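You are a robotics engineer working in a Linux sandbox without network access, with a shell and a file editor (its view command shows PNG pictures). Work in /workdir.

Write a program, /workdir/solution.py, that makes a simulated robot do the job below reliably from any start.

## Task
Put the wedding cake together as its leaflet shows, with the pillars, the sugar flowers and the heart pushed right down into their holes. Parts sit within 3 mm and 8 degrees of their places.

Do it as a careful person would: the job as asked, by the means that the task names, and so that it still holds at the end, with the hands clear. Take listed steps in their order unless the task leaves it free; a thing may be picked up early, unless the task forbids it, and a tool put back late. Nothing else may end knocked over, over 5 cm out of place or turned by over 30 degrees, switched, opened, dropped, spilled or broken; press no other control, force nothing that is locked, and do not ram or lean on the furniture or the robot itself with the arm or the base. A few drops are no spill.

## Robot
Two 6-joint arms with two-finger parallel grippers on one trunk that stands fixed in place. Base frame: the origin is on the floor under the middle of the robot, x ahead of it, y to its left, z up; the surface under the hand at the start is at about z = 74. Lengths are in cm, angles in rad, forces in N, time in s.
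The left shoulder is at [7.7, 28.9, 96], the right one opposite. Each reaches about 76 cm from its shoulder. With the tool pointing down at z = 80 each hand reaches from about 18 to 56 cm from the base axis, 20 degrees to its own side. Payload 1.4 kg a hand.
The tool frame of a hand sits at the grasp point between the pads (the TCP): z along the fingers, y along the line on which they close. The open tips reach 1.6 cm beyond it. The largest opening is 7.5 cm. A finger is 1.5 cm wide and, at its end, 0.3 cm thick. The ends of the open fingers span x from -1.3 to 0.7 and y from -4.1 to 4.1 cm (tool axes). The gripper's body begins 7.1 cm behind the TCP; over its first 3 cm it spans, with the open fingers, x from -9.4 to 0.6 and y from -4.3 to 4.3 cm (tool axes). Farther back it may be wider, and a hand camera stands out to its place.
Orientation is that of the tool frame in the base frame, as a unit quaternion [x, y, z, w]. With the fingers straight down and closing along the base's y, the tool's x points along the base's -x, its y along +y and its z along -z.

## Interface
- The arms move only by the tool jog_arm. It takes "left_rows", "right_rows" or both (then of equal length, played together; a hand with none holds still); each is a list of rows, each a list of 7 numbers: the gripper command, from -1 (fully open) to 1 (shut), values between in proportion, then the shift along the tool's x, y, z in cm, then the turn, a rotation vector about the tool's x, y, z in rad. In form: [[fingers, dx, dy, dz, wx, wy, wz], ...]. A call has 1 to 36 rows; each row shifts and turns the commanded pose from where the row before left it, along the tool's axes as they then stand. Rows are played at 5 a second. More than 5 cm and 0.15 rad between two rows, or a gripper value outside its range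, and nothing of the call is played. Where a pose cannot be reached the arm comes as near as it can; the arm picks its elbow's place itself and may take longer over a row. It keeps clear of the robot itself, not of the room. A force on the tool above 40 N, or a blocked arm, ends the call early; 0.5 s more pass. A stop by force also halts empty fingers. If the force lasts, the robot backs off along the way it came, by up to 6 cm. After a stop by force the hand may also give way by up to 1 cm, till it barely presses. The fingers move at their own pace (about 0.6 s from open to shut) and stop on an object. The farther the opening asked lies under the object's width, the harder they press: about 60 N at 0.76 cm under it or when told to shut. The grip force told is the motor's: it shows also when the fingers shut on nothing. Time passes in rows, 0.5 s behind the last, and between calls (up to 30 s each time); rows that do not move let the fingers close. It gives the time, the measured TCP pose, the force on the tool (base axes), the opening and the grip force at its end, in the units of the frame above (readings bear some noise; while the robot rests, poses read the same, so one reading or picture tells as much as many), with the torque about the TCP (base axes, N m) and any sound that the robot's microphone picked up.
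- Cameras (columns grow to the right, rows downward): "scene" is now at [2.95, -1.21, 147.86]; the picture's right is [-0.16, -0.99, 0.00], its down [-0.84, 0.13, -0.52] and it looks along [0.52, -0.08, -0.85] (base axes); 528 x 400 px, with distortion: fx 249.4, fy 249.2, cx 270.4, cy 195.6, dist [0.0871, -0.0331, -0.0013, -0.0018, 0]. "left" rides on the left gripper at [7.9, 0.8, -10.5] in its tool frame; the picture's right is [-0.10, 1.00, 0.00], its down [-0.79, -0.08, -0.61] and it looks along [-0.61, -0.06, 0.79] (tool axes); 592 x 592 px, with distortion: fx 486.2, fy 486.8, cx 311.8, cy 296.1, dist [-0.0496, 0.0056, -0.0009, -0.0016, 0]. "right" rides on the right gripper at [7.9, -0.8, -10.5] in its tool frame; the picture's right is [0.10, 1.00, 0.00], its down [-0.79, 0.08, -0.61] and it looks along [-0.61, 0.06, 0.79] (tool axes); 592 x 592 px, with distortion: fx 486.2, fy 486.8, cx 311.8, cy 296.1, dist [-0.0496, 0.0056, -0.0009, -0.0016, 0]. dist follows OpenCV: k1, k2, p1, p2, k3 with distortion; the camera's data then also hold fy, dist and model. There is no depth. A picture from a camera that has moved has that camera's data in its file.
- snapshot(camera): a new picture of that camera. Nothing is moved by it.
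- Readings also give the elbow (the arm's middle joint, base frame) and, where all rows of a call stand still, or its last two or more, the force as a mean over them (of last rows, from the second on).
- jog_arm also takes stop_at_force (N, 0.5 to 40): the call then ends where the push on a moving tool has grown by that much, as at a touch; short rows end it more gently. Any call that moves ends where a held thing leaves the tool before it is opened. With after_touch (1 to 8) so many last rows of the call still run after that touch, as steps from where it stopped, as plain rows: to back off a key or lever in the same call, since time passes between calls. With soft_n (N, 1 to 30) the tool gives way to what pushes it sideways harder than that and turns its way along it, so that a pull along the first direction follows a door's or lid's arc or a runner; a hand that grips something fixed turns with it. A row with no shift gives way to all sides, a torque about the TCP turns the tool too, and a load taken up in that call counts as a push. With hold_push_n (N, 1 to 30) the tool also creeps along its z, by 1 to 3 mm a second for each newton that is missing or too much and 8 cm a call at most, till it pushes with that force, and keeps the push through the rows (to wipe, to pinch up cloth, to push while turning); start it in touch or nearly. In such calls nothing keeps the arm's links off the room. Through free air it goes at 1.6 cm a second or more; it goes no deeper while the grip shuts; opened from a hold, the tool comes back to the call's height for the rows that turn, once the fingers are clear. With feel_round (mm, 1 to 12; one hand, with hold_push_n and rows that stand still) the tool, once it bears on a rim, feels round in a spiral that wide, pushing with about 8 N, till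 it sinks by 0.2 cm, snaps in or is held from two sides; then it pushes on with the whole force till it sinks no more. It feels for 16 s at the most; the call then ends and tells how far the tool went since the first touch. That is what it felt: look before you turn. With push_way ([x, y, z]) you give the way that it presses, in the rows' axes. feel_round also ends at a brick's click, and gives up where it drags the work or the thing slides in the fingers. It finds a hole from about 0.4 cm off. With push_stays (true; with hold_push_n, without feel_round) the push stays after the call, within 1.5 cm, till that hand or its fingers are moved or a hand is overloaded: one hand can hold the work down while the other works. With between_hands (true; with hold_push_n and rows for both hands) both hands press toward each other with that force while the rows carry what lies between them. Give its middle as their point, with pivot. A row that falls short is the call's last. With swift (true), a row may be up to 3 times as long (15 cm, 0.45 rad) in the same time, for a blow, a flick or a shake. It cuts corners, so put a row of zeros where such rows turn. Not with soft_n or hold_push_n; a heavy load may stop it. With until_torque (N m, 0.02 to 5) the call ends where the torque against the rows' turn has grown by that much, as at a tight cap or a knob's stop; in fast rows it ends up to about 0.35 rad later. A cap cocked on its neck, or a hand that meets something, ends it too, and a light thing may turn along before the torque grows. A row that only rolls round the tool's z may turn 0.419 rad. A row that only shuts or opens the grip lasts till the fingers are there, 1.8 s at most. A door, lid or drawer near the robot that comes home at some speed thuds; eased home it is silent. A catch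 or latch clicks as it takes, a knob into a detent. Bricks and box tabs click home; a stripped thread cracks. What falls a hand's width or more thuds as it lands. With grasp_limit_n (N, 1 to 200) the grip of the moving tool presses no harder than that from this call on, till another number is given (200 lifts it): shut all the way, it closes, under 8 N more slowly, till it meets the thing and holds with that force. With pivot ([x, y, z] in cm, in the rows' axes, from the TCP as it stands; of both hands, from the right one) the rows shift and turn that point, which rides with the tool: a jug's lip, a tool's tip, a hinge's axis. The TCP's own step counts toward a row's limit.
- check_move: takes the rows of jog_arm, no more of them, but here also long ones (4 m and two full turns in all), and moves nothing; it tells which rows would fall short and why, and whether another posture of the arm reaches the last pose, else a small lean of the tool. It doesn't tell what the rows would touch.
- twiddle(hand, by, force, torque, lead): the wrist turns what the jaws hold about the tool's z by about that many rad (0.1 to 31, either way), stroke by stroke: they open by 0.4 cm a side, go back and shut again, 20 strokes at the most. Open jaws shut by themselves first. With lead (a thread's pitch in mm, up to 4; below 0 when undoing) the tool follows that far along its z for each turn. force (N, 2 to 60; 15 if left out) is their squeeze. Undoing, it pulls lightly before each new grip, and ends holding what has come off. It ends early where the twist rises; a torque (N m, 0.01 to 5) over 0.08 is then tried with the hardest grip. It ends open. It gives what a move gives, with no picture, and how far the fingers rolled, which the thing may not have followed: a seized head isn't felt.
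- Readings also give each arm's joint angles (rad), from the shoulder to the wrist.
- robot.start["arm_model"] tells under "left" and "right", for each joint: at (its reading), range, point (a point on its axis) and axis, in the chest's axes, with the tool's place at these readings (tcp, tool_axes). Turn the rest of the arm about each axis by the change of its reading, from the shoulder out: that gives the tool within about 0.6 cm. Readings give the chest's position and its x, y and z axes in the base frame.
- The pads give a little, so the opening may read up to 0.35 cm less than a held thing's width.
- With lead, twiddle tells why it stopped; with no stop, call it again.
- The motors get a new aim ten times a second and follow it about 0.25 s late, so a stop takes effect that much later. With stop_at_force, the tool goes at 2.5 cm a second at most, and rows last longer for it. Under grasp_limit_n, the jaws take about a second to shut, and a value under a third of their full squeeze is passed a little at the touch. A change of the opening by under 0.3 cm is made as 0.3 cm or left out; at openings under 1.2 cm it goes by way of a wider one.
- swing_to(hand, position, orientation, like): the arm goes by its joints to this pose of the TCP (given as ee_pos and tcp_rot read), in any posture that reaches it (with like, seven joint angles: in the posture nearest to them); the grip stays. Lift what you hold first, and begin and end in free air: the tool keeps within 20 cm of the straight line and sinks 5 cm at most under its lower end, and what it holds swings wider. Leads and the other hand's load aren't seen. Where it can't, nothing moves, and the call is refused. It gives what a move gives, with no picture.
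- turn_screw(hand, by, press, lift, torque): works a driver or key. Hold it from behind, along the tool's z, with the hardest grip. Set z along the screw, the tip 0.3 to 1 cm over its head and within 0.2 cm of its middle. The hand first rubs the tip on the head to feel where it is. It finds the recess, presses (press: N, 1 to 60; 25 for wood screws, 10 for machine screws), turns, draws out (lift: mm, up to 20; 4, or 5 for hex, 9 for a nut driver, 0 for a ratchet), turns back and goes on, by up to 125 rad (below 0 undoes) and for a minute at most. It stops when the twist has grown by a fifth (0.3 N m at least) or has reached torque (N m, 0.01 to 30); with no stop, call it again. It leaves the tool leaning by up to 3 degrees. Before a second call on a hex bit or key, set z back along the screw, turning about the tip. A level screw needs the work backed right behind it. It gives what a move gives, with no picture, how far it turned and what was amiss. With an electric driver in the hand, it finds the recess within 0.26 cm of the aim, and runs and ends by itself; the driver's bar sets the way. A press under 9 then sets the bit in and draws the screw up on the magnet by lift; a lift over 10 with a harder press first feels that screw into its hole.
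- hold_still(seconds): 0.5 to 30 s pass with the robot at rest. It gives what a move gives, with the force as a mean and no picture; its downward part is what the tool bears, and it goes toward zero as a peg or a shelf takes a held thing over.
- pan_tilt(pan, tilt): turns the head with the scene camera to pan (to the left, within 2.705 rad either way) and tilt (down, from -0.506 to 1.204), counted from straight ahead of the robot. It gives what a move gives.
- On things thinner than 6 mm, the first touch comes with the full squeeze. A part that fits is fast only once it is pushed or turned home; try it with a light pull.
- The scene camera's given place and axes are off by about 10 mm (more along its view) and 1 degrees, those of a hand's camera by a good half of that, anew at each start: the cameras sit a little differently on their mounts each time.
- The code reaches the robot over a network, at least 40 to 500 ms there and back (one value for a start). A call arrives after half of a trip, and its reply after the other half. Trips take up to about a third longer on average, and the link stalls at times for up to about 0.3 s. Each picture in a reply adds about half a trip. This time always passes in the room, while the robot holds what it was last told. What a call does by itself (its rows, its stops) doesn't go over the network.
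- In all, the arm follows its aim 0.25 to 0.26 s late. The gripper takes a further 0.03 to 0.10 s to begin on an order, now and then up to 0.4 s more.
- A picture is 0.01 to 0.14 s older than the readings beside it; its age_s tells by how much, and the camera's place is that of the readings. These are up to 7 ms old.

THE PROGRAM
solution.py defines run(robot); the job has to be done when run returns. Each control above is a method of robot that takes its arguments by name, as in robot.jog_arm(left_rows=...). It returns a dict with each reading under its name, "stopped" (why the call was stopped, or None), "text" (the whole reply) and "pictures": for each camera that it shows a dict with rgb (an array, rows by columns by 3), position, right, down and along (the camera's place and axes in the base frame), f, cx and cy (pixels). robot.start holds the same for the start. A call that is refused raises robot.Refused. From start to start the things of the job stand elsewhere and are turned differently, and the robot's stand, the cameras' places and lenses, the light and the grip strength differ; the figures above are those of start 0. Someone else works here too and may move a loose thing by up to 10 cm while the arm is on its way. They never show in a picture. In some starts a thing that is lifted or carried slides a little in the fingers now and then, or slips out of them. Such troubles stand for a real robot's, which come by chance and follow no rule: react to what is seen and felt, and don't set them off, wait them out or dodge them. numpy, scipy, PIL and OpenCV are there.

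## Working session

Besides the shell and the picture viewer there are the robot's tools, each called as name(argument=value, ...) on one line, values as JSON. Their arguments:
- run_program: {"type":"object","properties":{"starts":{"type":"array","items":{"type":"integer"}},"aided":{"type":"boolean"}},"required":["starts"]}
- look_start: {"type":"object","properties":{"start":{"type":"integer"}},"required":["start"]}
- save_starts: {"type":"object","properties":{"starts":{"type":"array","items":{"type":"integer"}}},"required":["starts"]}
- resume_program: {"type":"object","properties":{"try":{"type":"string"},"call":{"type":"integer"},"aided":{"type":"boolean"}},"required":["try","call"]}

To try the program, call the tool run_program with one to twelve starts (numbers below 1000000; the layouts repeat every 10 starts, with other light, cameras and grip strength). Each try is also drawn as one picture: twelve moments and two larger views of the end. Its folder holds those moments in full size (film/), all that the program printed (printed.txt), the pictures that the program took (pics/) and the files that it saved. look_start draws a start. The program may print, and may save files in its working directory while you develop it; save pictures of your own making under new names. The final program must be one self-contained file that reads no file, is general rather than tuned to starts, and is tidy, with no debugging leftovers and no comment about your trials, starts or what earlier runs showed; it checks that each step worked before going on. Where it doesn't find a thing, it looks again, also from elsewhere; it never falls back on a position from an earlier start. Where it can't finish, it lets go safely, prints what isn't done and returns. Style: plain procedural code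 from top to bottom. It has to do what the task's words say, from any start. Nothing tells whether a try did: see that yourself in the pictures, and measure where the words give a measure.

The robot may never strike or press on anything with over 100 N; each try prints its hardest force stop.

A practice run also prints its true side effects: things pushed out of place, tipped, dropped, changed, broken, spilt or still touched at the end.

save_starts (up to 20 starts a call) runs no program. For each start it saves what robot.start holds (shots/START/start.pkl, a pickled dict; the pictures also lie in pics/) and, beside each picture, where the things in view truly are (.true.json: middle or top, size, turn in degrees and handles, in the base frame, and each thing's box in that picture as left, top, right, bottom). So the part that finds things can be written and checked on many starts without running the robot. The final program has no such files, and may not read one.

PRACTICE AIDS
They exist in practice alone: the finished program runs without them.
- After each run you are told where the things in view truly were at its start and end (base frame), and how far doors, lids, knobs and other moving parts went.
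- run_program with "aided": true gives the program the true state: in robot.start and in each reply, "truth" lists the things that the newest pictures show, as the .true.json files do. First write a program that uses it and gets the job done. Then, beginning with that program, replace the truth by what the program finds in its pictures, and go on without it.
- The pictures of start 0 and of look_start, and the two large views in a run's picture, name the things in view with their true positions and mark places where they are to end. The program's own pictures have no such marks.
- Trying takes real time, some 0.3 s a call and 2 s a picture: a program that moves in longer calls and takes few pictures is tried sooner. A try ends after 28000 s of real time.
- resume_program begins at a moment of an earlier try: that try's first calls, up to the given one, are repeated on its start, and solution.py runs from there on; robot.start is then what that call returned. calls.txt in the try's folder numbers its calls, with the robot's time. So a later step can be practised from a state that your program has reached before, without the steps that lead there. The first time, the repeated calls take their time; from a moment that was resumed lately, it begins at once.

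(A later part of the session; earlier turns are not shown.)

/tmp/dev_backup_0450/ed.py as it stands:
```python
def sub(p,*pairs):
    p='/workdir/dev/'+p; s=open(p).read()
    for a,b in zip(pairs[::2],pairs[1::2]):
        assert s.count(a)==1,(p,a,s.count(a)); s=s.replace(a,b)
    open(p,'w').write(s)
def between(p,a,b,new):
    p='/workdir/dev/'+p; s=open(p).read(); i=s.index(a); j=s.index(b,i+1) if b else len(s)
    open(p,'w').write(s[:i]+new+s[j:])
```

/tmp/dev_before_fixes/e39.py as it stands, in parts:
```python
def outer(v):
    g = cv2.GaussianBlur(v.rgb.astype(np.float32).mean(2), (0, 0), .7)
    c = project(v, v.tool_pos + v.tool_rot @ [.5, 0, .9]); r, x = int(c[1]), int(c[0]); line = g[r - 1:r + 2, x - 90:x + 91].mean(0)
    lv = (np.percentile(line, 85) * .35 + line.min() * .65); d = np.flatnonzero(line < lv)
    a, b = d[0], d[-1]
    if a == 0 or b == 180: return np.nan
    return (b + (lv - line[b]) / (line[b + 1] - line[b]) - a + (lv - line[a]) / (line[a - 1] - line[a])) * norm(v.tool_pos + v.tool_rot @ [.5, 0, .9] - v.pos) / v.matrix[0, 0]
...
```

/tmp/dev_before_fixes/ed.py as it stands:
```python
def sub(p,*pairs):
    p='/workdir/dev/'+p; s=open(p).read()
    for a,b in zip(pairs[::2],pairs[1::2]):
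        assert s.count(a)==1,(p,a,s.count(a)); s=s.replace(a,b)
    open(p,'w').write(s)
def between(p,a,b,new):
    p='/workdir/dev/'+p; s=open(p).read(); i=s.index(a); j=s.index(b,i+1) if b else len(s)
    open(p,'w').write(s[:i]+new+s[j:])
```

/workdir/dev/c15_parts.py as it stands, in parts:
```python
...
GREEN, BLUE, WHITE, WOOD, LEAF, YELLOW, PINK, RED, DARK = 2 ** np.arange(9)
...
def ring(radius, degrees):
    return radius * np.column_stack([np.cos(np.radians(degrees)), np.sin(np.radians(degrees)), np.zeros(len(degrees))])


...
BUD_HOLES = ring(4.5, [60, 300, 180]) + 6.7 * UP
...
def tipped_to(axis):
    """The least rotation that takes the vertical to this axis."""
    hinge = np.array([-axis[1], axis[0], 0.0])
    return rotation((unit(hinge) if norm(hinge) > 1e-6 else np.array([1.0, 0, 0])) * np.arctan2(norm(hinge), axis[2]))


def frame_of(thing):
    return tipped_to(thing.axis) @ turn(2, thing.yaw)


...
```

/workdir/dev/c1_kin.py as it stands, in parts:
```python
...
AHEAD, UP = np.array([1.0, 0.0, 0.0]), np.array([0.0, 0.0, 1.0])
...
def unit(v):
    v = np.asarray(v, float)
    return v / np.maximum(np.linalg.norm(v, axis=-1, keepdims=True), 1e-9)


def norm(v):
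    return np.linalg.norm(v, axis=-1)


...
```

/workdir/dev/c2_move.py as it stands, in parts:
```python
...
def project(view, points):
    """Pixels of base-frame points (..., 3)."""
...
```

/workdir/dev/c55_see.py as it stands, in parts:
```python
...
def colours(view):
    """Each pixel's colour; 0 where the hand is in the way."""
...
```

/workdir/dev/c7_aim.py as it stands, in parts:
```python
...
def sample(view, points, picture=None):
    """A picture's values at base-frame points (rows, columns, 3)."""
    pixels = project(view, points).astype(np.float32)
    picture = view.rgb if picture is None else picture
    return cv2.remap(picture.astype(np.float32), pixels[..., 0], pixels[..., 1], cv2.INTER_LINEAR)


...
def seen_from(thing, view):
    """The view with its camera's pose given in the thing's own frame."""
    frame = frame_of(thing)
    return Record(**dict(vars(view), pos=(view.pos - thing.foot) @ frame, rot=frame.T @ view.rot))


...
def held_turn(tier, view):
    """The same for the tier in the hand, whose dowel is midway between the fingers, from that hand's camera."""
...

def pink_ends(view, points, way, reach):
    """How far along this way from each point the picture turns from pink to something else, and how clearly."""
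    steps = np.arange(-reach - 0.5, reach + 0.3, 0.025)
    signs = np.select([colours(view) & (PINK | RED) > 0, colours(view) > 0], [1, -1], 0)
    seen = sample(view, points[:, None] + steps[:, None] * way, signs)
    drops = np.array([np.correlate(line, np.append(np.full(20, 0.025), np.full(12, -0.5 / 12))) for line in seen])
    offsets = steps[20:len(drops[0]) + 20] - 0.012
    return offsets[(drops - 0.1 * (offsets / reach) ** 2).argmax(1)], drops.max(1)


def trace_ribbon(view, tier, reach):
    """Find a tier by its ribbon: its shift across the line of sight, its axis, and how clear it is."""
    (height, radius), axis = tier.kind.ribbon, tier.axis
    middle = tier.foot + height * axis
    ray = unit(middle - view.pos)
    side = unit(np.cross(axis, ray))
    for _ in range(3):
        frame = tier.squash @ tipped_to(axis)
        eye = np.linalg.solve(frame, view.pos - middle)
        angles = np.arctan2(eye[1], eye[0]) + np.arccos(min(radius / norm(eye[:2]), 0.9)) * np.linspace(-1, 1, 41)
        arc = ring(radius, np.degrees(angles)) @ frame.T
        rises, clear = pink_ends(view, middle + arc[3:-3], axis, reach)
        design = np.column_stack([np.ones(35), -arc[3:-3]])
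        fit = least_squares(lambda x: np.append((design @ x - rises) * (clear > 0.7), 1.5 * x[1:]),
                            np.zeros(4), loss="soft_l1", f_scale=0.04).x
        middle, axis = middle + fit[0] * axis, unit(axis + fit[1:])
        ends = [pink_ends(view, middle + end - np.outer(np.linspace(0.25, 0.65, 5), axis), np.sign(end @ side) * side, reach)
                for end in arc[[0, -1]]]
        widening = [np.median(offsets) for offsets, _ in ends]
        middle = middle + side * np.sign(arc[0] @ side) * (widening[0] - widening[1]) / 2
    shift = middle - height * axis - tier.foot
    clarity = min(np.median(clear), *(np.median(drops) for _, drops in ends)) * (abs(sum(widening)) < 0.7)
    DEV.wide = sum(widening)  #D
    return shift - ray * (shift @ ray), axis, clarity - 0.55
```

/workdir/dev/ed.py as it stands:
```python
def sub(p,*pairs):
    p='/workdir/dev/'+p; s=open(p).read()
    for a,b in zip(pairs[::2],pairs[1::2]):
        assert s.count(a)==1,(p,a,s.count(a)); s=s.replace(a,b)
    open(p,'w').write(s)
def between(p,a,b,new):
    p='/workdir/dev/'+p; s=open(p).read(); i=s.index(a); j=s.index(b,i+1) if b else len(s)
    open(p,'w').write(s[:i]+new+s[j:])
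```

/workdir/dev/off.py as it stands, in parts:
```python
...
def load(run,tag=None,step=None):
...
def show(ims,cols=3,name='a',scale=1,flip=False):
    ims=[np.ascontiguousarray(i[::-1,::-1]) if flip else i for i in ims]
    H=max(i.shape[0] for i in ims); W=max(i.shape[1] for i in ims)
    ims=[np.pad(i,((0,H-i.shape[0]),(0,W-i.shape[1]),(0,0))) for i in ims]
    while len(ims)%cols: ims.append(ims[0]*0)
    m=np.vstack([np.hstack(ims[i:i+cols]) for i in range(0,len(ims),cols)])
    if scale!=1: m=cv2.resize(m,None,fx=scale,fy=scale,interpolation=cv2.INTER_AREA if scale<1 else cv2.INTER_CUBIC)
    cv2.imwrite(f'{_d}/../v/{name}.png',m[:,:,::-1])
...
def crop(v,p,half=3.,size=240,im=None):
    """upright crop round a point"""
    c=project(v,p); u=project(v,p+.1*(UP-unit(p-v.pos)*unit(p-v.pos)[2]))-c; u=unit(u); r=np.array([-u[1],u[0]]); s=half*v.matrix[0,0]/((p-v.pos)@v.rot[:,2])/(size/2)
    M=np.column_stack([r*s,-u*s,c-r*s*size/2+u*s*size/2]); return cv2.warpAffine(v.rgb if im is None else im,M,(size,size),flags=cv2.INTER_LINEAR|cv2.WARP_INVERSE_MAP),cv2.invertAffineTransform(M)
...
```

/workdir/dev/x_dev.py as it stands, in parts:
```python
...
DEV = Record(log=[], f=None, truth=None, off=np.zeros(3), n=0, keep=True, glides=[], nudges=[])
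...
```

View /workdir/runs/071_start90/film.png

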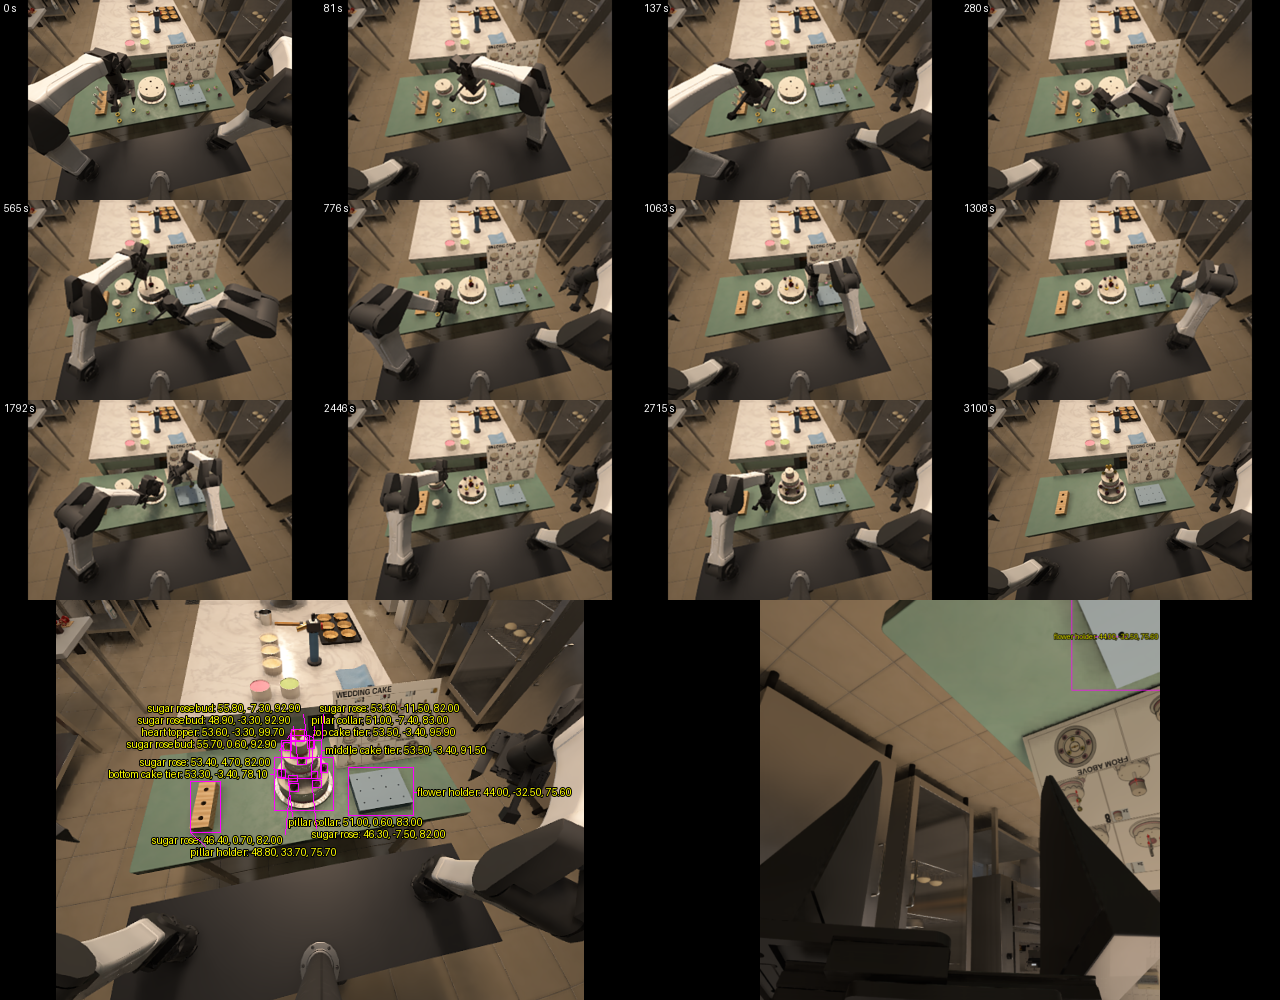

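```bash
cd /workdir; cat > dev/rib.py <<'E'
def diag(v):
    tier=th(v.guess); tier.squash=v.squash; view=v; reach=v.reach
    (height, radius), axis = tier.kind.ribbon, tier.axis
    middle = tier.foot + height * axis
    ray = unit(middle - view.pos)
    side = unit(np.cross(axis, ray))
    for _ in range(3):
        frame = tier.squash @ tipped_to(axis)
        eye = np.linalg.solve(frame, view.pos - middle)
        angles = np.arctan2(eye[1], eye[0]) + np.arccos(min(radius / norm(eye[:2]), 0.9)) * np.linspace(-1, 1, 41)
        arc = ring(radius, np.degrees(angles)) @ frame.T
        rises, clear = pink_ends(view, middle + arc[3:-3], axis, reach)
        design = np.column_stack([np.ones(35), -arc[3:-3]])
        fit = least_squares(lambda x: np.append((design @ x - rises) * (clear > 0.7), 1.5 * x[1:]), np.zeros(4), loss="soft_l1", f_scale=0.04).x
        middle, axis = middle + fit[0] * axis, unit(axis + fit[1:])
        ends = [pink_ends(view, middle + end - np.outer(np.linspace(0.25, 0.65, 5), axis), np.sign(end @ side) * side, reach) for end in arc[[0, -1]]]
        widening = [np.median(offsets) for offsets, _ in ends]
        middle = middle + side * np.sign(arc[0] @ side) * (widening[0] - widening[1]) / 2
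    return ray, np.median(clear), [round(float(np.median(d)),2) for _,d in ends], np.array(widening), project(view,middle+arc[[0,-1]]).round().ravel()
E
dev/o <<'E'
exec(open('dev/rib.py').read())
V=load('071_start90','sight',13)
bad=[]
for i,v in enumerate(V[:26]):
    d=diag(v); print(i,*d)
    if min(d[2])<.65 and d[0][2]>-.35: bad.append(v)
S=[bad[i] for i in (0,1,2,5,7)]
ims=[]
for f in (lambda v:v.rgb, paint):
    for v in S:
        t=th(v.guess); im,M=crop(v,t.foot+3*UP,9,260,f(v)); ims.append(im)
show(ims,5)
E
```

```text
0 [ 0.04  1.   -0.05] 0.9703124999999999 [0.96, 0.97] [-0.04 -0.01] [343. 294. 156. 225.]
1 [ 0.85  0.52 -0.08] 0.963720703125 [0.4, -0.0] [ 0.04 -0.01] [415. 163. 204. 245.]
2 [ 0.99 -0.14  0.04] 0.9640625 [0.96, 0.95] [0.04 0.04] [410. 114. 290. 307.]
3 [ 0.99 -0.14  0.02] 0.963818359375 [0.77, 0.82] [0.01 0.04] [399. 110. 280. 306.]
4 [ 0.44  0.89 -0.13] 0.9647298177083333 [-0.0, 0.46] [-0.01 -0.01] [454. 102. 313. 243.]
5 [-0.1   0.99 -0.09] 0.9729166666666667 [0.95, 0.97] [0.04 0.01] [387. 224. 191. 208.]
6 [-0.11  0.99 -0.11] 0.9736490885416667 [0.96, 0.97] [0.04 0.04] [393. 219. 197. 200.]
7 [ 0.99 -0.05 -0.14] 0.9619791666666666 [0.0, 0.55] [-0.01  0.09] [423.  98. 348. 317.]
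8 [ 0.83  0.56 -0.05] 0.9677083333333334 [-0.0, 0.48] [-0.01 -0.01] [364. 234. 165. 130.]
9 [ 0.83  0.55 -0.04] 0.9673828125 [0.23, 0.68] [-0.01 -0.01] [362. 236. 159. 131.]
10 [ 0.84  0.53 -0.08] 0.965234375 [0.48, 0.32] [ 0.16 -0.01] [368. 218. 172.  96.]
11 [ 0.24  0.7  -0.67] 0.9044759114583333 [-0.0, -0.0] [-0.01 -0.01] [378. 187. 203. 175.]
12 [ 0.92 -0.4  -0.04] 0.957080078125 [0.95, 0.84] [ 0.11 -0.01] [400. 125. 287. 270.]
13 [ 0.41  0.91 -0.04] 0.9708333333333333 [0.47, 0.87] [0.01 0.09] [230. 320. 161. 112.]
14 [ 0.39  0.92 -0.07] 0.96953125 [0.52, 0.91] [ 0.01 -0.16] [255. 323. 170. 125.]
15 [ 0.78  0.24 -0.58] 0.9011555989583333 [0.41, -0.0] [ 0.29 -0.01] [356.  55. 308. 262.]
16 [-0.19  0.93 -0.31] 0.965625 [0.29, 0.31] [-0.01 -0.01] [361. 290. 190. 238.]
17 [-0.2   0.93 -0.31] 0.9630208333333333 [0.39, 0.37] [ 0.01 -0.01] [370. 296. 191. 241.]
18 [-0.19  0.97  0.14] 0.9645833333333333 [0.96, 0.96] [-0.04 -0.04] [380. 308. 212. 232.]
19 [0.86 0.49 0.14] 0.96357421875 [0.74, 0.96] [-0.01  0.01] [473.  98. 345. 256.]
20 [0.87 0.48 0.14] 0.9644368489583333 [0.96, 0.96] [0.04 0.04] [466. 102. 338. 262.]
21 [0.87 0.48 0.14] 0.9621256510416667 [0.96, 0.96] [0.04 0.04] [463. 101. 336. 259.]
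22 [-0.12  0.65 -0.75] 0.9479166666666667 [-0.0, -0.0] [-0.01 -0.01] [374. 208. 182. 155.]
23 [ 0.58 -0.11 -0.81] 0.723681640625 [-0.0, -0.0] [-0.01 -0.01] [382.  73. 262. 186.]
24 [ 0.89 -0.46  0.05] 0.96513671875 [0.97, 0.71] [0.21 0.46] [431.  97. 289. 298.]
25 [ 0.88 -0.47  0.04] 0.9671875 [0.97, 0.74] [0.41 0.44] [421.  94. 287. 296.]
```

View /workdir/v/a.png

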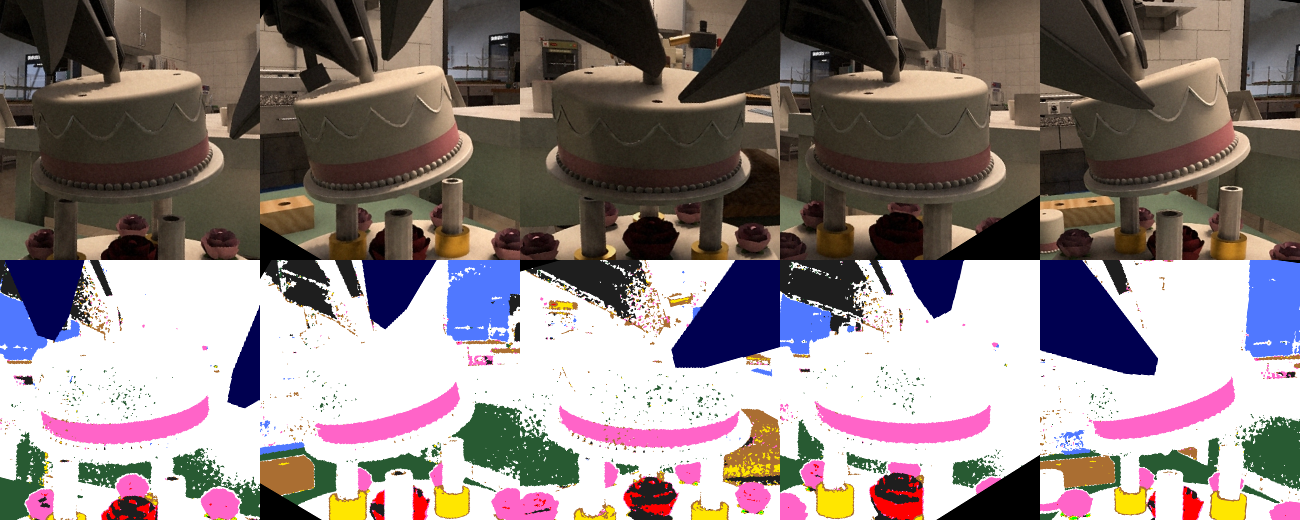

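```bash
cd /workdir; grep -n "^def colours" -A42 dev/c55_see.py dev/c3_cal.py dev/c6_start.py | cut -d- -f3- | head -70; grep -n "^def sample" -A8 dev/c*_*.py | cut -d- -f3-
```

```text
dev/c55_see.py:28:def colours(view):
    """Each pixel's colour; 0 where the hand is in the way."""
    if view.colours is None:
        logs = np.log(cv2.GaussianBlur(view.rgb, (0, 0), 0.7) + np.float32(4)) - np.float32(view.arm.table_colour)
        red, green, blue = logs[..., :1], logs[..., 1:2], logs[..., 2:]
        unlike = (red - green - PALETTE[:, 1]) ** 2 + (blue - green - PALETTE[:, 2]) ** 2
        unlike[(red[..., 0] > 0.42) | (view.rgb[..., 0] > 248), :3] = 9
        view.colours = PALETTE[unlike.argmin(-1), 0].astype(np.uint16)
        view.colours[logs.max(-1) < -1.8] = DARK
        view.colours[own_hand(view)] = 0
    return view.colours


def match(view, thing, reach=0.0):
    """Slide the thing's drawn outline over the picture: the shift across the line of sight, quality and share seen."""
    middle, frame = middle_of(thing), frame_of(thing)
    depth = (middle - view.pos) @ view.rot[:, 2]
    centre = project(view, middle)
    if depth < 6 or np.abs(centre - 296).max() > 300:
        return np.zeros(3), 0.0, 0.0
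    scale = min(1.0, 4.0 * depth / view.matrix[0, 0] * (2 + 7 / thing.kind.spot[1]))
    per_cm = scale * view.matrix[0, 0] / depth
    pieces = [(colour, thing.foot + points @ frame.T) for colour, points in thing.kind.looks]
    pieces.sort(key=lambda piece: -norm(piece[1].mean(0) - view.pos))
    outlines = [scale * project(view, points) for _, points in pieces]
    rim, slack = int((0.3 + 0.12 * thing.kind.spot[1]) * per_cm) + 1, int(reach * per_cm)
    corner = np.vstack(outlines).min(0) - rim - 1
    size = np.int32(np.minimum(np.vstack(outlines).max(0) - corner + rim + 2, 500))
    drawn = np.zeros(size[::-1], np.uint8)
    for number, outline in enumerate(outlines, 1):
        cv2.fillConvexPoly(drawn, cv2.convexHull(np.int32(8 * (outline - corner))), number, shift=3)
    seen = cv2.warpAffine(colours(view), np.column_stack([scale * np.eye(2), slack - corner]),
                          tuple(size + 2 * slack), flags=cv2.INTER_NEAREST)
    score, shown, whole = 0, 0, 1e-6
    for number, (colour, _) in enumerate(pieces, 1):
        inside = (drawn == number).astype(np.float32)
        around = cv2.dilate(inside, cv2.getStructuringElement(cv2.MORPH_ELLIPSE, (2 * rim + 1,) * 2))
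        around *= drawn == 0 if (drawn[around > inside] == 0).any() else drawn != number
        if inside.any() and around.any():
            pattern = np.float32((inside / inside.sum() - around / around.sum()) * np.sqrt(inside.sum()))
            signs = np.float32(np.select([seen & colour > 0, (seen == 0) | (seen == LEAF)], [1, 0], -1))
            score += cv2.matchTemplate(signs, pattern, cv2.TM_CCORR) if slack else np.array([[(signs * pattern).sum()]])
            shown += (np.abs(pattern) * (seen[slack:slack + size[1], slack:slack + size[0]] > 0)).sum()
dev/c7_aim.py:5:def sample(view, points, picture=None):
    """A picture's values at base-frame points (rows, columns, 3)."""
    pixels = project(view, points).astype(np.float32)
    picture = view.rgb if picture is None else picture
    return cv2.remap(picture.astype(np.float32), pixels[..., 0], pixels[..., 1], cv2.INTER_LINEAR)


def find_hole(view, hole, width, reach):
    """Where, on its level, a dark round hole shows near the place where it is expected; None if it doesn't."""
```

```bash
cd /workdir; cp dev/c7_aim.py /tmp/c7_old.py; python3 - <<'E'
exec(open('/workdir/dev/ed.py').read())
between('c7_aim.py','def pink_ends(','def trace_ribbon','''def pink_ends(view, groups, way, reach):
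    """How far along this way from each group of points the picture's pink ends, and how clearly."""
    steps = np.arange(-reach - 0.4, reach + 0.3, 0.025)
    signs = np.float32(np.select([colours(view) & (PINK | RED) > 0, colours(view) > 0], [1, -1], 0))
    lines = [np.quantile(sample(view, points[:, None] + steps[:, None] * way, signs), 0.8, axis=0) for points in groups]
    drops = np.array([np.correlate(line, np.append(np.full(16, 0.5 / 16), np.full(12, -0.5 / 12))) for line in lines])
    offsets = steps[16:len(drops[0]) + 16] - 0.012
    return offsets[(drops - 0.1 * (offsets / reach) ** 2).argmax(1)], drops.max(1)


''')
sub('c7_aim.py','pink_ends(view, middle + arc[3:-3], axis, reach)','pink_ends(view, middle + arc[3:-3, None], axis, reach)',
'''        ends = [pink_ends(view, middle + end - np.outer(np.linspace(0.25, 0.65, 5), axis), np.sign(end @ side) * side, reach)
                for end in arc[[0, -1]]]
        widening = [np.median(offsets) for offsets, _ in ends]
''','''        column = middle - np.outer(np.linspace(0.1, 1.5, 15), axis)
        widening, sharp = np.hstack([pink_ends(view, [column + end], np.sign(end @ side) * side, reach) for end in arc[[0, -1]]])
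''','*(np.median(drops) for _, drops in ends)','*sharp')
E
sed -n '/^def pink_ends/,$p' dev/c7_aim.py | head -40
dev/o <<'E'
import glob
G=dict(globals()); src=open('/tmp/c7_old.py').read(); exec(src[src.index('def pink_ends'):],G)
for step in (13,14):
    R=[]
    for run in sorted(glob.glob('runs/066_*')+glob.glob('runs/071_*')):
        for v in load(run[5:],'sight',step):
            t=th(v.guess); t.squash=v.squash
            a=G['trace_ribbon'](v,t,v.reach); wa=DEV.wide; b=trace_ribbon(v,t,v.reach); wb=DEV.wide
            own=norm(v.tool_pos-t.foot-t.kind.grip*t.axis)<3
            R.append((own,a[2]>.1,b[2]>.1,norm(a[0]-b[0]),norm(a[1]-b[1]),norm(a[0]),norm(b[0]),wa,wb,v.reach,v.anchored))
    R=np.array(R,float)
    for own in (0,1):
      for oa,ob in ((1,1),(0,1),(1,0),(0,0)):
        S=R[(R[:,0]==own)&(R[:,1]==oa)&(R[:,2]==ob)]
        if len(S): print(step,'own',own,'old',oa,'new',ob,len(S),'dshift',np.quantile(S[:,3],[.5,.9,1]),'daxis',np.quantile(S[:,4],[.9,1]),'shift',np.quantile(S[:,6],[.5,.9,1]),'wide',np.quantile(S[:,7],[.1,.5,.9]),np.quantile(S[:,8],[.1,.5,.9]))
E
W=150 dev/st 071_start90 13 'last look|watch|sight' 50 | grep -E 'turn|swag|aim|TRY' | head -40
```

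```text
def pink_ends(view, groups, way, reach):
    """How far along this way from each group of points the picture's pink ends, and how clearly."""
    steps = np.arange(-reach - 0.4, reach + 0.3, 0.025)
    signs = np.float32(np.select([colours(view) & (PINK | RED) > 0, colours(view) > 0], [1, -1], 0))
    lines = [np.quantile(sample(view, points[:, None] + steps[:, None] * way, signs), 0.8, axis=0) for points in groups]
    drops = np.array([np.correlate(line, np.append(np.full(16, 0.5 / 16), np.full(12, -0.5 / 12))) for line in lines])
    offsets = steps[16:len(drops[0]) + 16] - 0.012
    return offsets[(drops - 0.1 * (offsets / reach) ** 2).argmax(1)], drops.max(1)


def trace_ribbon(view, tier, reach):
    """Find a tier by its ribbon: its shift across the line of sight, its axis, and how clear it is."""
    (height, radius), axis = tier.kind.ribbon, tier.axis
    middle = tier.foot + height * axis
    ray = unit(middle - view.pos)
    side = unit(np.cross(axis, ray))
    for _ in range(3):
        frame = tier.squash @ tipped_to(axis)
        eye = np.linalg.solve(frame, view.pos - middle)
        angles = np.arctan2(eye[1], eye[0]) + np.arccos(min(radius / norm(eye[:2]), 0.9)) * np.linspace(-1, 1, 41)
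        arc = ring(radius, np.degrees(angles)) @ frame.T
        rises, clear = pink_ends(view, middle + arc[3:-3, None], axis, reach)
        design = np.column_stack([np.ones(35), -arc[3:-3]])
        fit = least_squares(lambda x: np.append((design @ x - rises) * (clear > 0.7), 1.5 * x[1:]),
                            np.zeros(4), loss="soft_l1", f_scale=0.04).x
        middle, axis = middle + fit[0] * axis, unit(axis + fit[1:])
        column = middle - np.outer(np.linspace(0.1, 1.5, 15), axis)
        widening, sharp = np.hstack([pink_ends(view, [column + end], np.sign(end @ side) * side, reach) for end in arc[[0, -1]]])
        middle = middle + side * np.sign(arc[0] @ side) * (widening[0] - widening[1]) / 2
    shift = middle - height * axis - tier.foot
    clarity = min(np.median(clear), *sharp) * (abs(sum(widening)) < 0.7)
    DEV.wide = sum(widening)  #D
    return shift - ray * (shift @ ray), axis, clarity - 0.55
13 own 0 old 1 new 1 133 dshift [0.01 0.03 0.35] daxis [0.   0.01] shift [0.14 0.31 1.06] wide [-0.12  0.08  0.23] [-0.12  0.08  0.25]
13 own 0 old 0 new 1 24 dshift [0.06 0.21 0.42] daxis [0.02 0.03] shift [0.31 0.5  0.82] wide [-0.02  0.    0.15] [-0.25 -0.12  0.04]
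13 own 0 old 0 new 0 32 dshift [0.09 0.32 1.69] daxis [0.05 0.33] shift [0.32 0.96 1.51] wide [-0.44 -0.02  0.05] [-0.38 -0.02  0.08]
14 own 0 old 1 new 1 60 dshift [0.01 0.02 0.03] daxis [0.01 0.02] shift [0.1  0.36 1.01] wide [0.02 0.14 0.25] [0.03 0.13 0.28]
14 own 0 old 1 new 0 2 dshift [0.19 0.2  0.2 ] daxis [0.01 0.02] shift [0.42 0.62 0.68] wide [0.31 0.33 0.35] [0.12 0.38 0.64]
14 own 0 old 0 new 0 1 dshift [0.01 0.01 0.01] daxis [0. 0.] shift [0.21 0.21 0.21] wide [0. 0. 0.] [0.03 0.03 0.03]
14 own 1 old 1 new 1 9 dshift [0.01 0.02 0.02] daxis [0.01 0.01] shift [0.1  0.52 0.55] wide [0.02 0.08 0.16] [0.   0.08 0.16]
14 own 1 old 0 new 1 27 dshift [0.04 0.08 0.1 ] daxis [0.06 0.08] shift [0.14 0.32 0.69] wide [-0.02  0.03  0.08] [-0.06  0.05  0.1 ]
14 own 1 old 0 new 0 4 dshift [0.05 0.07 0.07] daxis [0.08 0.09] shift [0.25 0.55 0.62] wide [0.04 0.09 0.12] [0.08 0.15 0.19]
    turn 0.00 yaw -0.17 
    swag (2.46 1.89) yaw 2.11 cake -0.18 
    swag (0.52 1.88) yaw 2.80 cake -0.18 
   aim 0 miss [-.03 .35 .00] twist [-.01 -.02 -.05] doubt 0.06 
    turn 12.47 yaw 12.55 
    swag (-12.54 1.82) yaw 0.01 cake -0.18 
    swag (-5.96 2.61) yaw -0.91 cake -0.18 
   aim 1 miss [-.11 .17 .00] twist [.01 .00 -.03] doubt 0.05 
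    turn -14.47 yaw -14.68 
    swag (12.19 2.63) yaw -2.49 cake -0.18 
   aim 2 miss [-.13 .01 -.04] twist [-.03 .00 .12] doubt 0.14 
    turn 0.00 yaw -0.24 
   aim 3 miss [.04 .02 .00] twist [.00 .00 .00] doubt 0.23 
  TRY 0 [.19 -.62 .35] out 0.95 t 1950.20
    turn 0.00 yaw -0.15 
    swag (12.57 1.87) yaw 12.46 cake -0.18 
   aim 0 miss [.56 .60 .52] twist [-.06 -.01 -.15] doubt 0.51 
    turn 13.01 yaw 13.20 
   aim 1 miss [-.07 .03 .00] twist [.06 -.01 -.22] doubt 0.55 
    turn -10.29 yaw -10.49 
    swag (-0.12 2.51) yaw -10.61 cake -0.18 
    swag (1.23 2.13) yaw -9.32 cake -0.18 
   aim 2 miss [-.69 .18 .00] twist [-.05 .01 .16] doubt 0.22 
    turn 9.46 yaw 9.33 
    swag (-8.95 1.89) yaw 0.37 cake -0.18 
   aim 3 miss [.05 .04 .00] twist [.02 -.01 -.07] doubt 0.30 
    turn 8.13 yaw 8.03 
    swag (-11.78 1.98) yaw -3.74 cake -0.18 
   aim 4 miss [-.06 .05 .00] twist [.00 -.01 -.02] doubt 0.34 
  TRY 1 [-.42 .00 1.54] out 0.95 t 2017.80
    turn 5.47 yaw 5.48 
    swag (-8.86 1.67) yaw -8.92 cake -0.18 
   aim 0 miss [-.05 -.04 .35] twist [-.04 -.01 .08] doubt 0.50 
    turn -0.00 yaw -0.33 
```

```bash
cd /workdir; sed -n 12,108p dev/c7_aim.py; dev/o <<'E'
V=load('071_start90','yaw',13)
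ims=[]
for v in V[:8]:
    t=th(v.thing); t.squash=v.squash; im=v.rgb.copy()
    for p in project(v,t.foot+BUD_HOLES@(t.squash@frame_of(t)).T): cv2.circle(im,tuple(np.int32(p)),10,(0,255,0),1)
    cv2.putText(im,'%.1f'%np.degrees(held_turn(t,v)),(5,30),0,1,(255,0,0),2); ims.append(im)
show(ims,4,scale=.55)
E
```

```text
def find_hole(view, hole, width, reach):
    """Where, on its level, a dark round hole shows near the place where it is expected; None if it doesn't."""
    step = width / 30
    reach *= norm(hole - view.pos) / max(view.pos[2] - hole[2], 1.0)
    span = step * np.arange(-int(reach / step) - 26, int(reach / step) + 27)
    points = hole + np.stack([*np.meshgrid(span, span), np.zeros((len(span), len(span)))], -1)
    grey = sample(view, points).mean(2)
    radius = np.hypot(*np.mgrid[-24:25, -24:25])
    inside, outside = (np.float32(m / m.sum()) for m in (radius < 15, (radius > 15) & (radius < 23)))
    contrast = cv2.filter2D(np.log(grey + 10), -1, outside - inside)
    rays = unit(points - view.pos)
    aside = norm(np.cross(rays, hole - view.pos)) * norm(hole - view.pos) / max(view.pos[2] - hole[2], 1.0) / reach
    best = np.unravel_index(np.where(aside < 1, contrast * (1 - 0.3 * aside ** 2), 0).argmax(), grey.shape)
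    if contrast[best] < 0.25 or grey[norm(points - points[best]) < 0.6 * width].min() == 0:
        return None
    weight = np.maximum(contrast - 0.8 * contrast[best], 0) * (norm(points - points[best]) < width / 2)
    return (points * weight[..., None]).sum((0, 1)) / weight.sum()


def hole_shift(view, holes, width, reach):
    """How far, across the line of sight, these holes are from where the picture shows them; None if none shows."""
    shifts = []
    for hole in holes:
        seen = find_hole(view, hole, width, reach) if view.pos[2] > hole[2] + 2.5 else None
        if seen is not None:
            ray = unit(seen - view.pos)
            shifts.append(hole - seen - ray * ((hole - seen) @ ray))
    if not shifts:
        return None
    typical = min(shifts, key=lambda shift: norm(shifts - shift).sum() + 0.5 * norm(shift))
    return np.mean([shift for shift in shifts if norm(shift - typical) < 0.25], 0)


def tier_shift(view, tier):
    """How far the middle tier is from its supposed place, going by the holes in its top, if they show."""
    spokes = BUD_HOLES @ frame_of(tier).T
    error = hole_shift(view, tier.foot + spokes, 0.6, 1.2)
    if error is None:
        return np.zeros(3)
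    seen = [(spoke, find_hole(view, tier.foot + spoke - error, 0.6, 0.45)) for spoke in spokes]
    seen = [(spoke, unit(hole - view.pos)) for spoke, hole in seen if hole is not None]
    if len(seen) < 2:
        return -error
    spokes, rays = map(np.array, zip(*seen))

    def misses(x):
        holes = tier.foot + x[:3] + spokes @ turn(2, x[3]).T
        return np.append(np.cross(rays, holes - view.pos) / 0.03, x / [0.4, 0.4, 0.4, 0.03])

    shift = least_squares(misses, np.append(-error, 0)).x[:3]
    return -error + np.clip(shift + error, -0.5, 0.5)


def seen_from(thing, view):
    """The view with its camera's pose given in the thing's own frame."""
    frame = frame_of(thing)
    return Record(**dict(vars(view), pos=(view.pos - thing.foot) @ frame, rot=frame.T @ view.rot))


def tier_turn(tier, views):
    """By how much the middle tier is turned from its supposed yaw, going by the holes in its top; None if none shows."""
    seen, total = [], 0
    for view in views:
        _, places, widths = holes_on_level(seen_from(tier, view), BUD_HOLES[0, 2])
        spokes = places @ [1, 1j, 0]
        seen.append(spokes[(np.abs(np.abs(spokes) - 4.5) < 0.8) & (np.abs(np.log(widths / 0.6)) < 0.5)])
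    rough = np.angle(-np.sum(np.concatenate(seen) ** 3)) / 3
    holes = BUD_HOLES @ [1, 1j, 0] * np.exp(1j * rough)
    for spokes in seen:
        which, hole = np.nonzero(np.abs(spokes[:, None] - holes) < 1.0)
        total += spokes[which] @ holes[hole].conj() - spokes[which].sum() * holes[hole].conj().sum() / (len(hole) + 0.02)
    return rough + np.angle(total) if abs(total) > 0.1 else None


def held_turn(tier, view):
    """The same for the tier in the hand, whose dowel is midway between the fingers, from that hand's camera."""
    frame, local = frame_of(tier), seen_from(tier, view)
    squash, tool = frame.T @ tier.squash @ frame, frame.T @ view.tool_rot
    aside = tool[:, 1] * (((view.tool_pos - tier.foot) @ frame - tier.grip * UP) @ tool[:, 1])
    nearest = BUD_HOLES[np.argsort(norm(BUD_HOLES - local.pos))[:2]]
    seen = [(hole, find_hole(local, squash @ hole + aside, 0.6, 1.0)) for hole in nearest]
    seen = [(hole, unit(place - local.pos)) for hole, place in seen if place is not None]
    if not seen:
        return 0.0
    holes, rays = map(np.array, zip(*seen))

    def misses(x):
        spokes = holes * [1, 1, 0] @ turn(2, x[3]).T
        places = tool @ x[:3] + aside + holes * UP + np.cross([*x[5:], 0], spokes) \
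            + spokes @ (squash + x[4] * np.outer(tool[:, 1], tool[:, 1]))
        off = np.cross(rays, places - local.pos) / 0.04
        return np.append(off / (1 + norm(off)[:, None] ** 2 / 9) ** 0.25, x / [0.3, 0.06, 0.3, 0.1, 0.04, 0.03, 0.03])

    return least_squares(misses, np.zeros(7)).x[3]


def swag_turn(tier, view):
```

View /workdir/v/a.png

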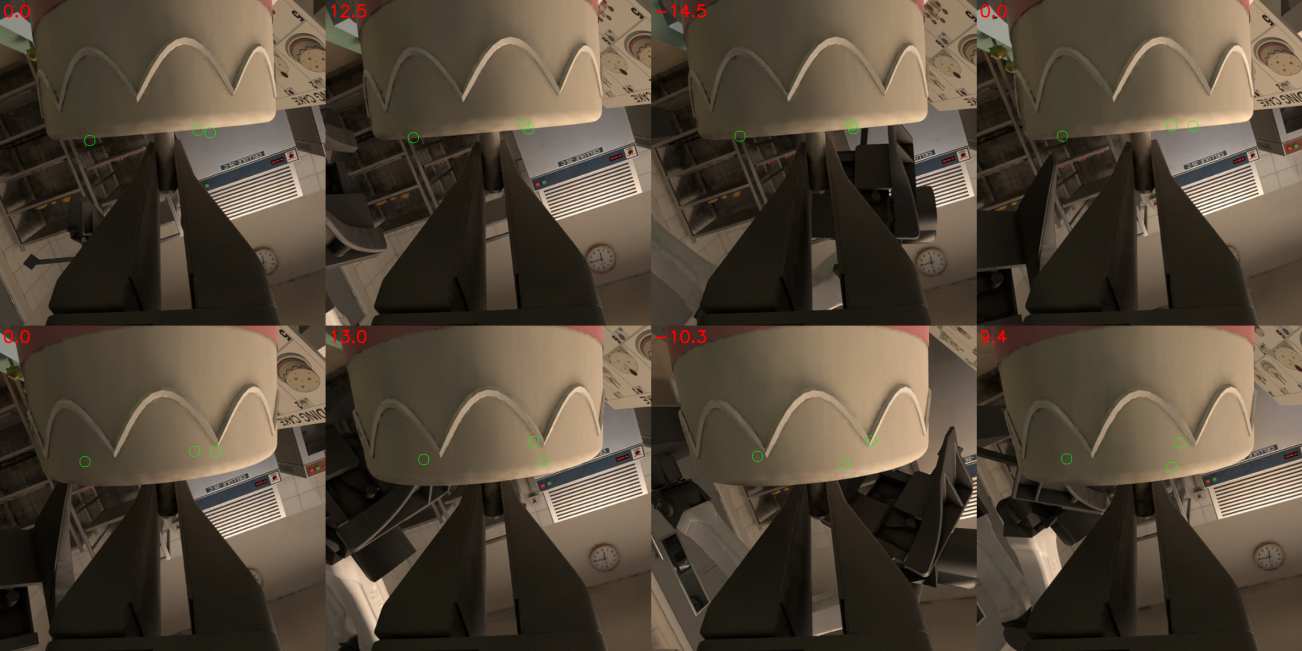

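```bash
cd /workdir; dev/o <<'E'
import glob
R=[]
for run in sorted(glob.glob('runs/06[69]_*')+glob.glob('runs/071_*')):
    r=[]
    for v in load(run[5:],'yaw',13):
        t=th(v.thing); t.squash=v.squash
        r.append((seen_from(t,v).pos[2]-6.7,np.degrees(held_turn(t,v))))
    r=np.array(r)
    if len(r): print(run[5:],'h %.1f..%.1f'%(r[:,0].min(),r[:,0].max()),r[:8,1].round(1))
E
W=170 dev/st 071_start104 4 'last look|swag|turn|watch' 34
```

```text
066_start80 h 5.1..5.3 [-6.   4.3  0.2  0.4]
066_start81 h 7.2..7.3 [-6.6 -0.3 -0. ]
066_start82 h 7.9..7.9 [-1.9  0. ]
066_start83 h 7.4..7.6 [-2.   0.2  0.5]
066_start85 h 7.2..7.5 [ 0.2 -0.4 -0.   0.2]
066_start86 h 7.1..9.3 [-0.4 -0.1  0.7 -1.8  1.5  0.4 -0.4 -1.7]
066_start87 h 2.2..2.4 [-1.8  0.4]
066_start88 h 7.3..7.5 [ 6.2  0.8  0.3  0.4 -0.  -0. ]
066_start89 h 7.1..7.4 [6.1 1.8 0.5]
066_start94 h 4.5..4.8 [0.1 0.5 0.4]
069_start50 h -0.7..-0.5 [ 0.  11.7  0.5  0.   0. ]
069_start51 h 7.2..7.4 [ 1.8  0.3  0.1 -2.  -2.1 -2.  -1.9 -2. ]
069_start53 h 4.9..5.0 [ 1.6 -2.2]
069_start54 h 3.0..3.1 [ 0.  -1.5 -2.3]
069_start56 h 5.0..5.3 [ 2.1 -1.   0.1]
069_start57 h 1.5..2.4 [-2.  -2.7  0.1]
071_start104 h 2.6..2.8 [ 0.4 -1.4 -1.2 -0.7 -0.9]
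071_start90 h -2.0..0.0 [  0.   12.5 -14.5   0.    0.   13.  -10.3   9.4]
071_start91 h 7.4..7.4 [ 1.9 -1.6]
071_start92 h 4.3..4.7 [ 4.6 -0.3  0. ]
071_start95 h 4.3..5.0 [-5.9  1.2  0.7  0.7]
=== CHECKPOINT 4 call 347 t 603.70 cpu 36.33
FETCH collar [61.89 .83 87.70] left:[-9.20 -9.00 -9.10 1.10 1.70 1.40 -9.70 -9.80] right:[-9.20 -9.00 -9.10 -9.20 1.70 1.40 .70 .50]
  inspect left (collar [40.15 46.39 74.03] [.00 .00 1.00] 0.00 0.73) was [40.24 46.51 74.80] 
  plan 2.70 0 left t 622.60
  at grip [.04 .01 .07] [-1.20 -.20 -.90]
  lifted gap 2.57 37.90 lean 0.70 pinch [-.04 .00 1.03] 
  over False t 638.20
  PUT FAILED True 2.57
  lay down (collar [41.69 42.01 74.00] [.00 .00 1.00] 0.37 0.00) score 3.25 tilt 0.00 n 7 [.01 .20 -.02]
  follow cake [.00 .08 .00] 0.51 9
  FIND AGAIN collar [39.77 46.09 78.13] 0
FETCH collar [61.89 .83 87.70] left:[-9.20 -9.00 -9.10 1.10 1.70 1.40 -9.70 -9.80] right:[-9.20 -9.00 -9.10 -9.20 1.70 1.40 .70 .50]
  inspect left (collar [41.50 42.05 74.00] [.00 .00 1.00] 0.00 0.73) was [41.69 42.01 74.80] 
  plan 2.65 0 left t 672.80
  at grip [-.03 -.03 -.14] [-1.90 -.60 -.10]
  lifted gap 2.54 38.40 lean 0.70 pinch [-.24 -.00 .92] 
  over (1.36 -32.29) t 694.10
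    sight l [-.06 -.06 -.02] 0.16 moved [-.10 -.08 -.08] tip [-.02 .10 1.21] axis [.11 .19 .98]
    sight r [-.03 .03 .07] 0.17 moved [.28 -.15 -.24] tip [.23 -.11 1.01] axis [.13 .19 .97]
   aim 0 miss [.05 -.37 .00] twist [-.03 -.01 .00] doubt 0.04 
    sight l [.03 .03 .01] 0.14 moved [.10 .11 .01] tip [.14 .48 1.18] axis [.13 .16 .98]
    sight r [-.03 .03 .07] 0.17 moved [.03 -.00 .00] tip [.17 .46 1.18] axis [.12 .17 .98]
   aim 1 miss [-.03 .21 .00] twist [-.05 -.01 .00] doubt 0.04 
    sight l None 0.17 moved [-.03 -.05 .02] tip [-.11 .36 .27] axis [.14 .17 .98]
    sight r [-.03 .03 .07] 0.16 moved [-.08 -.02 -.08] tip [-.17 .37 .23] axis [.14 .17 .98]
   aim 2 miss [-.34 .10 -.57] twist [-.05 -.02 .01] doubt 0.06 
    sight l None 0.17 moved [.02 -.02 .07] tip [-.15 .35 .09] axis [.12 .17 .98]
    sight r [-.03 .03 .07] 0.16 moved [.06 -.00 .01] tip [-.09 .34 .09] axis [.13 .17 .98]
   aim 3 miss [-.27 .08 -.71] twist [-.05 -.02 .00] doubt 0.10 
    sight l [.07 .03 .09] 0.15 moved [-.02 .03 -.11] tip [.16 .28 1.15] axis [.12 .18 .98]
    sight r [-.03 .03 .07] 0.16 moved [-.15 -.06 -.20] tip [.07 .32 1.08] axis [.12 .18 .98]
   aim 4 miss [-.12 .06 .00] twist [-.03 -.01 .00] doubt 0.04 
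    sight l [.11 .08 .07] 0.11 moved [.12 .03 .24] tip [.75 .14 2.35] axis [.10 .20 .97]
    sight r [-.03 .03 .07] 0.16 moved [.03 .01 .03] tip [.77 .12 2.37] axis [.10 .20 .97]
```

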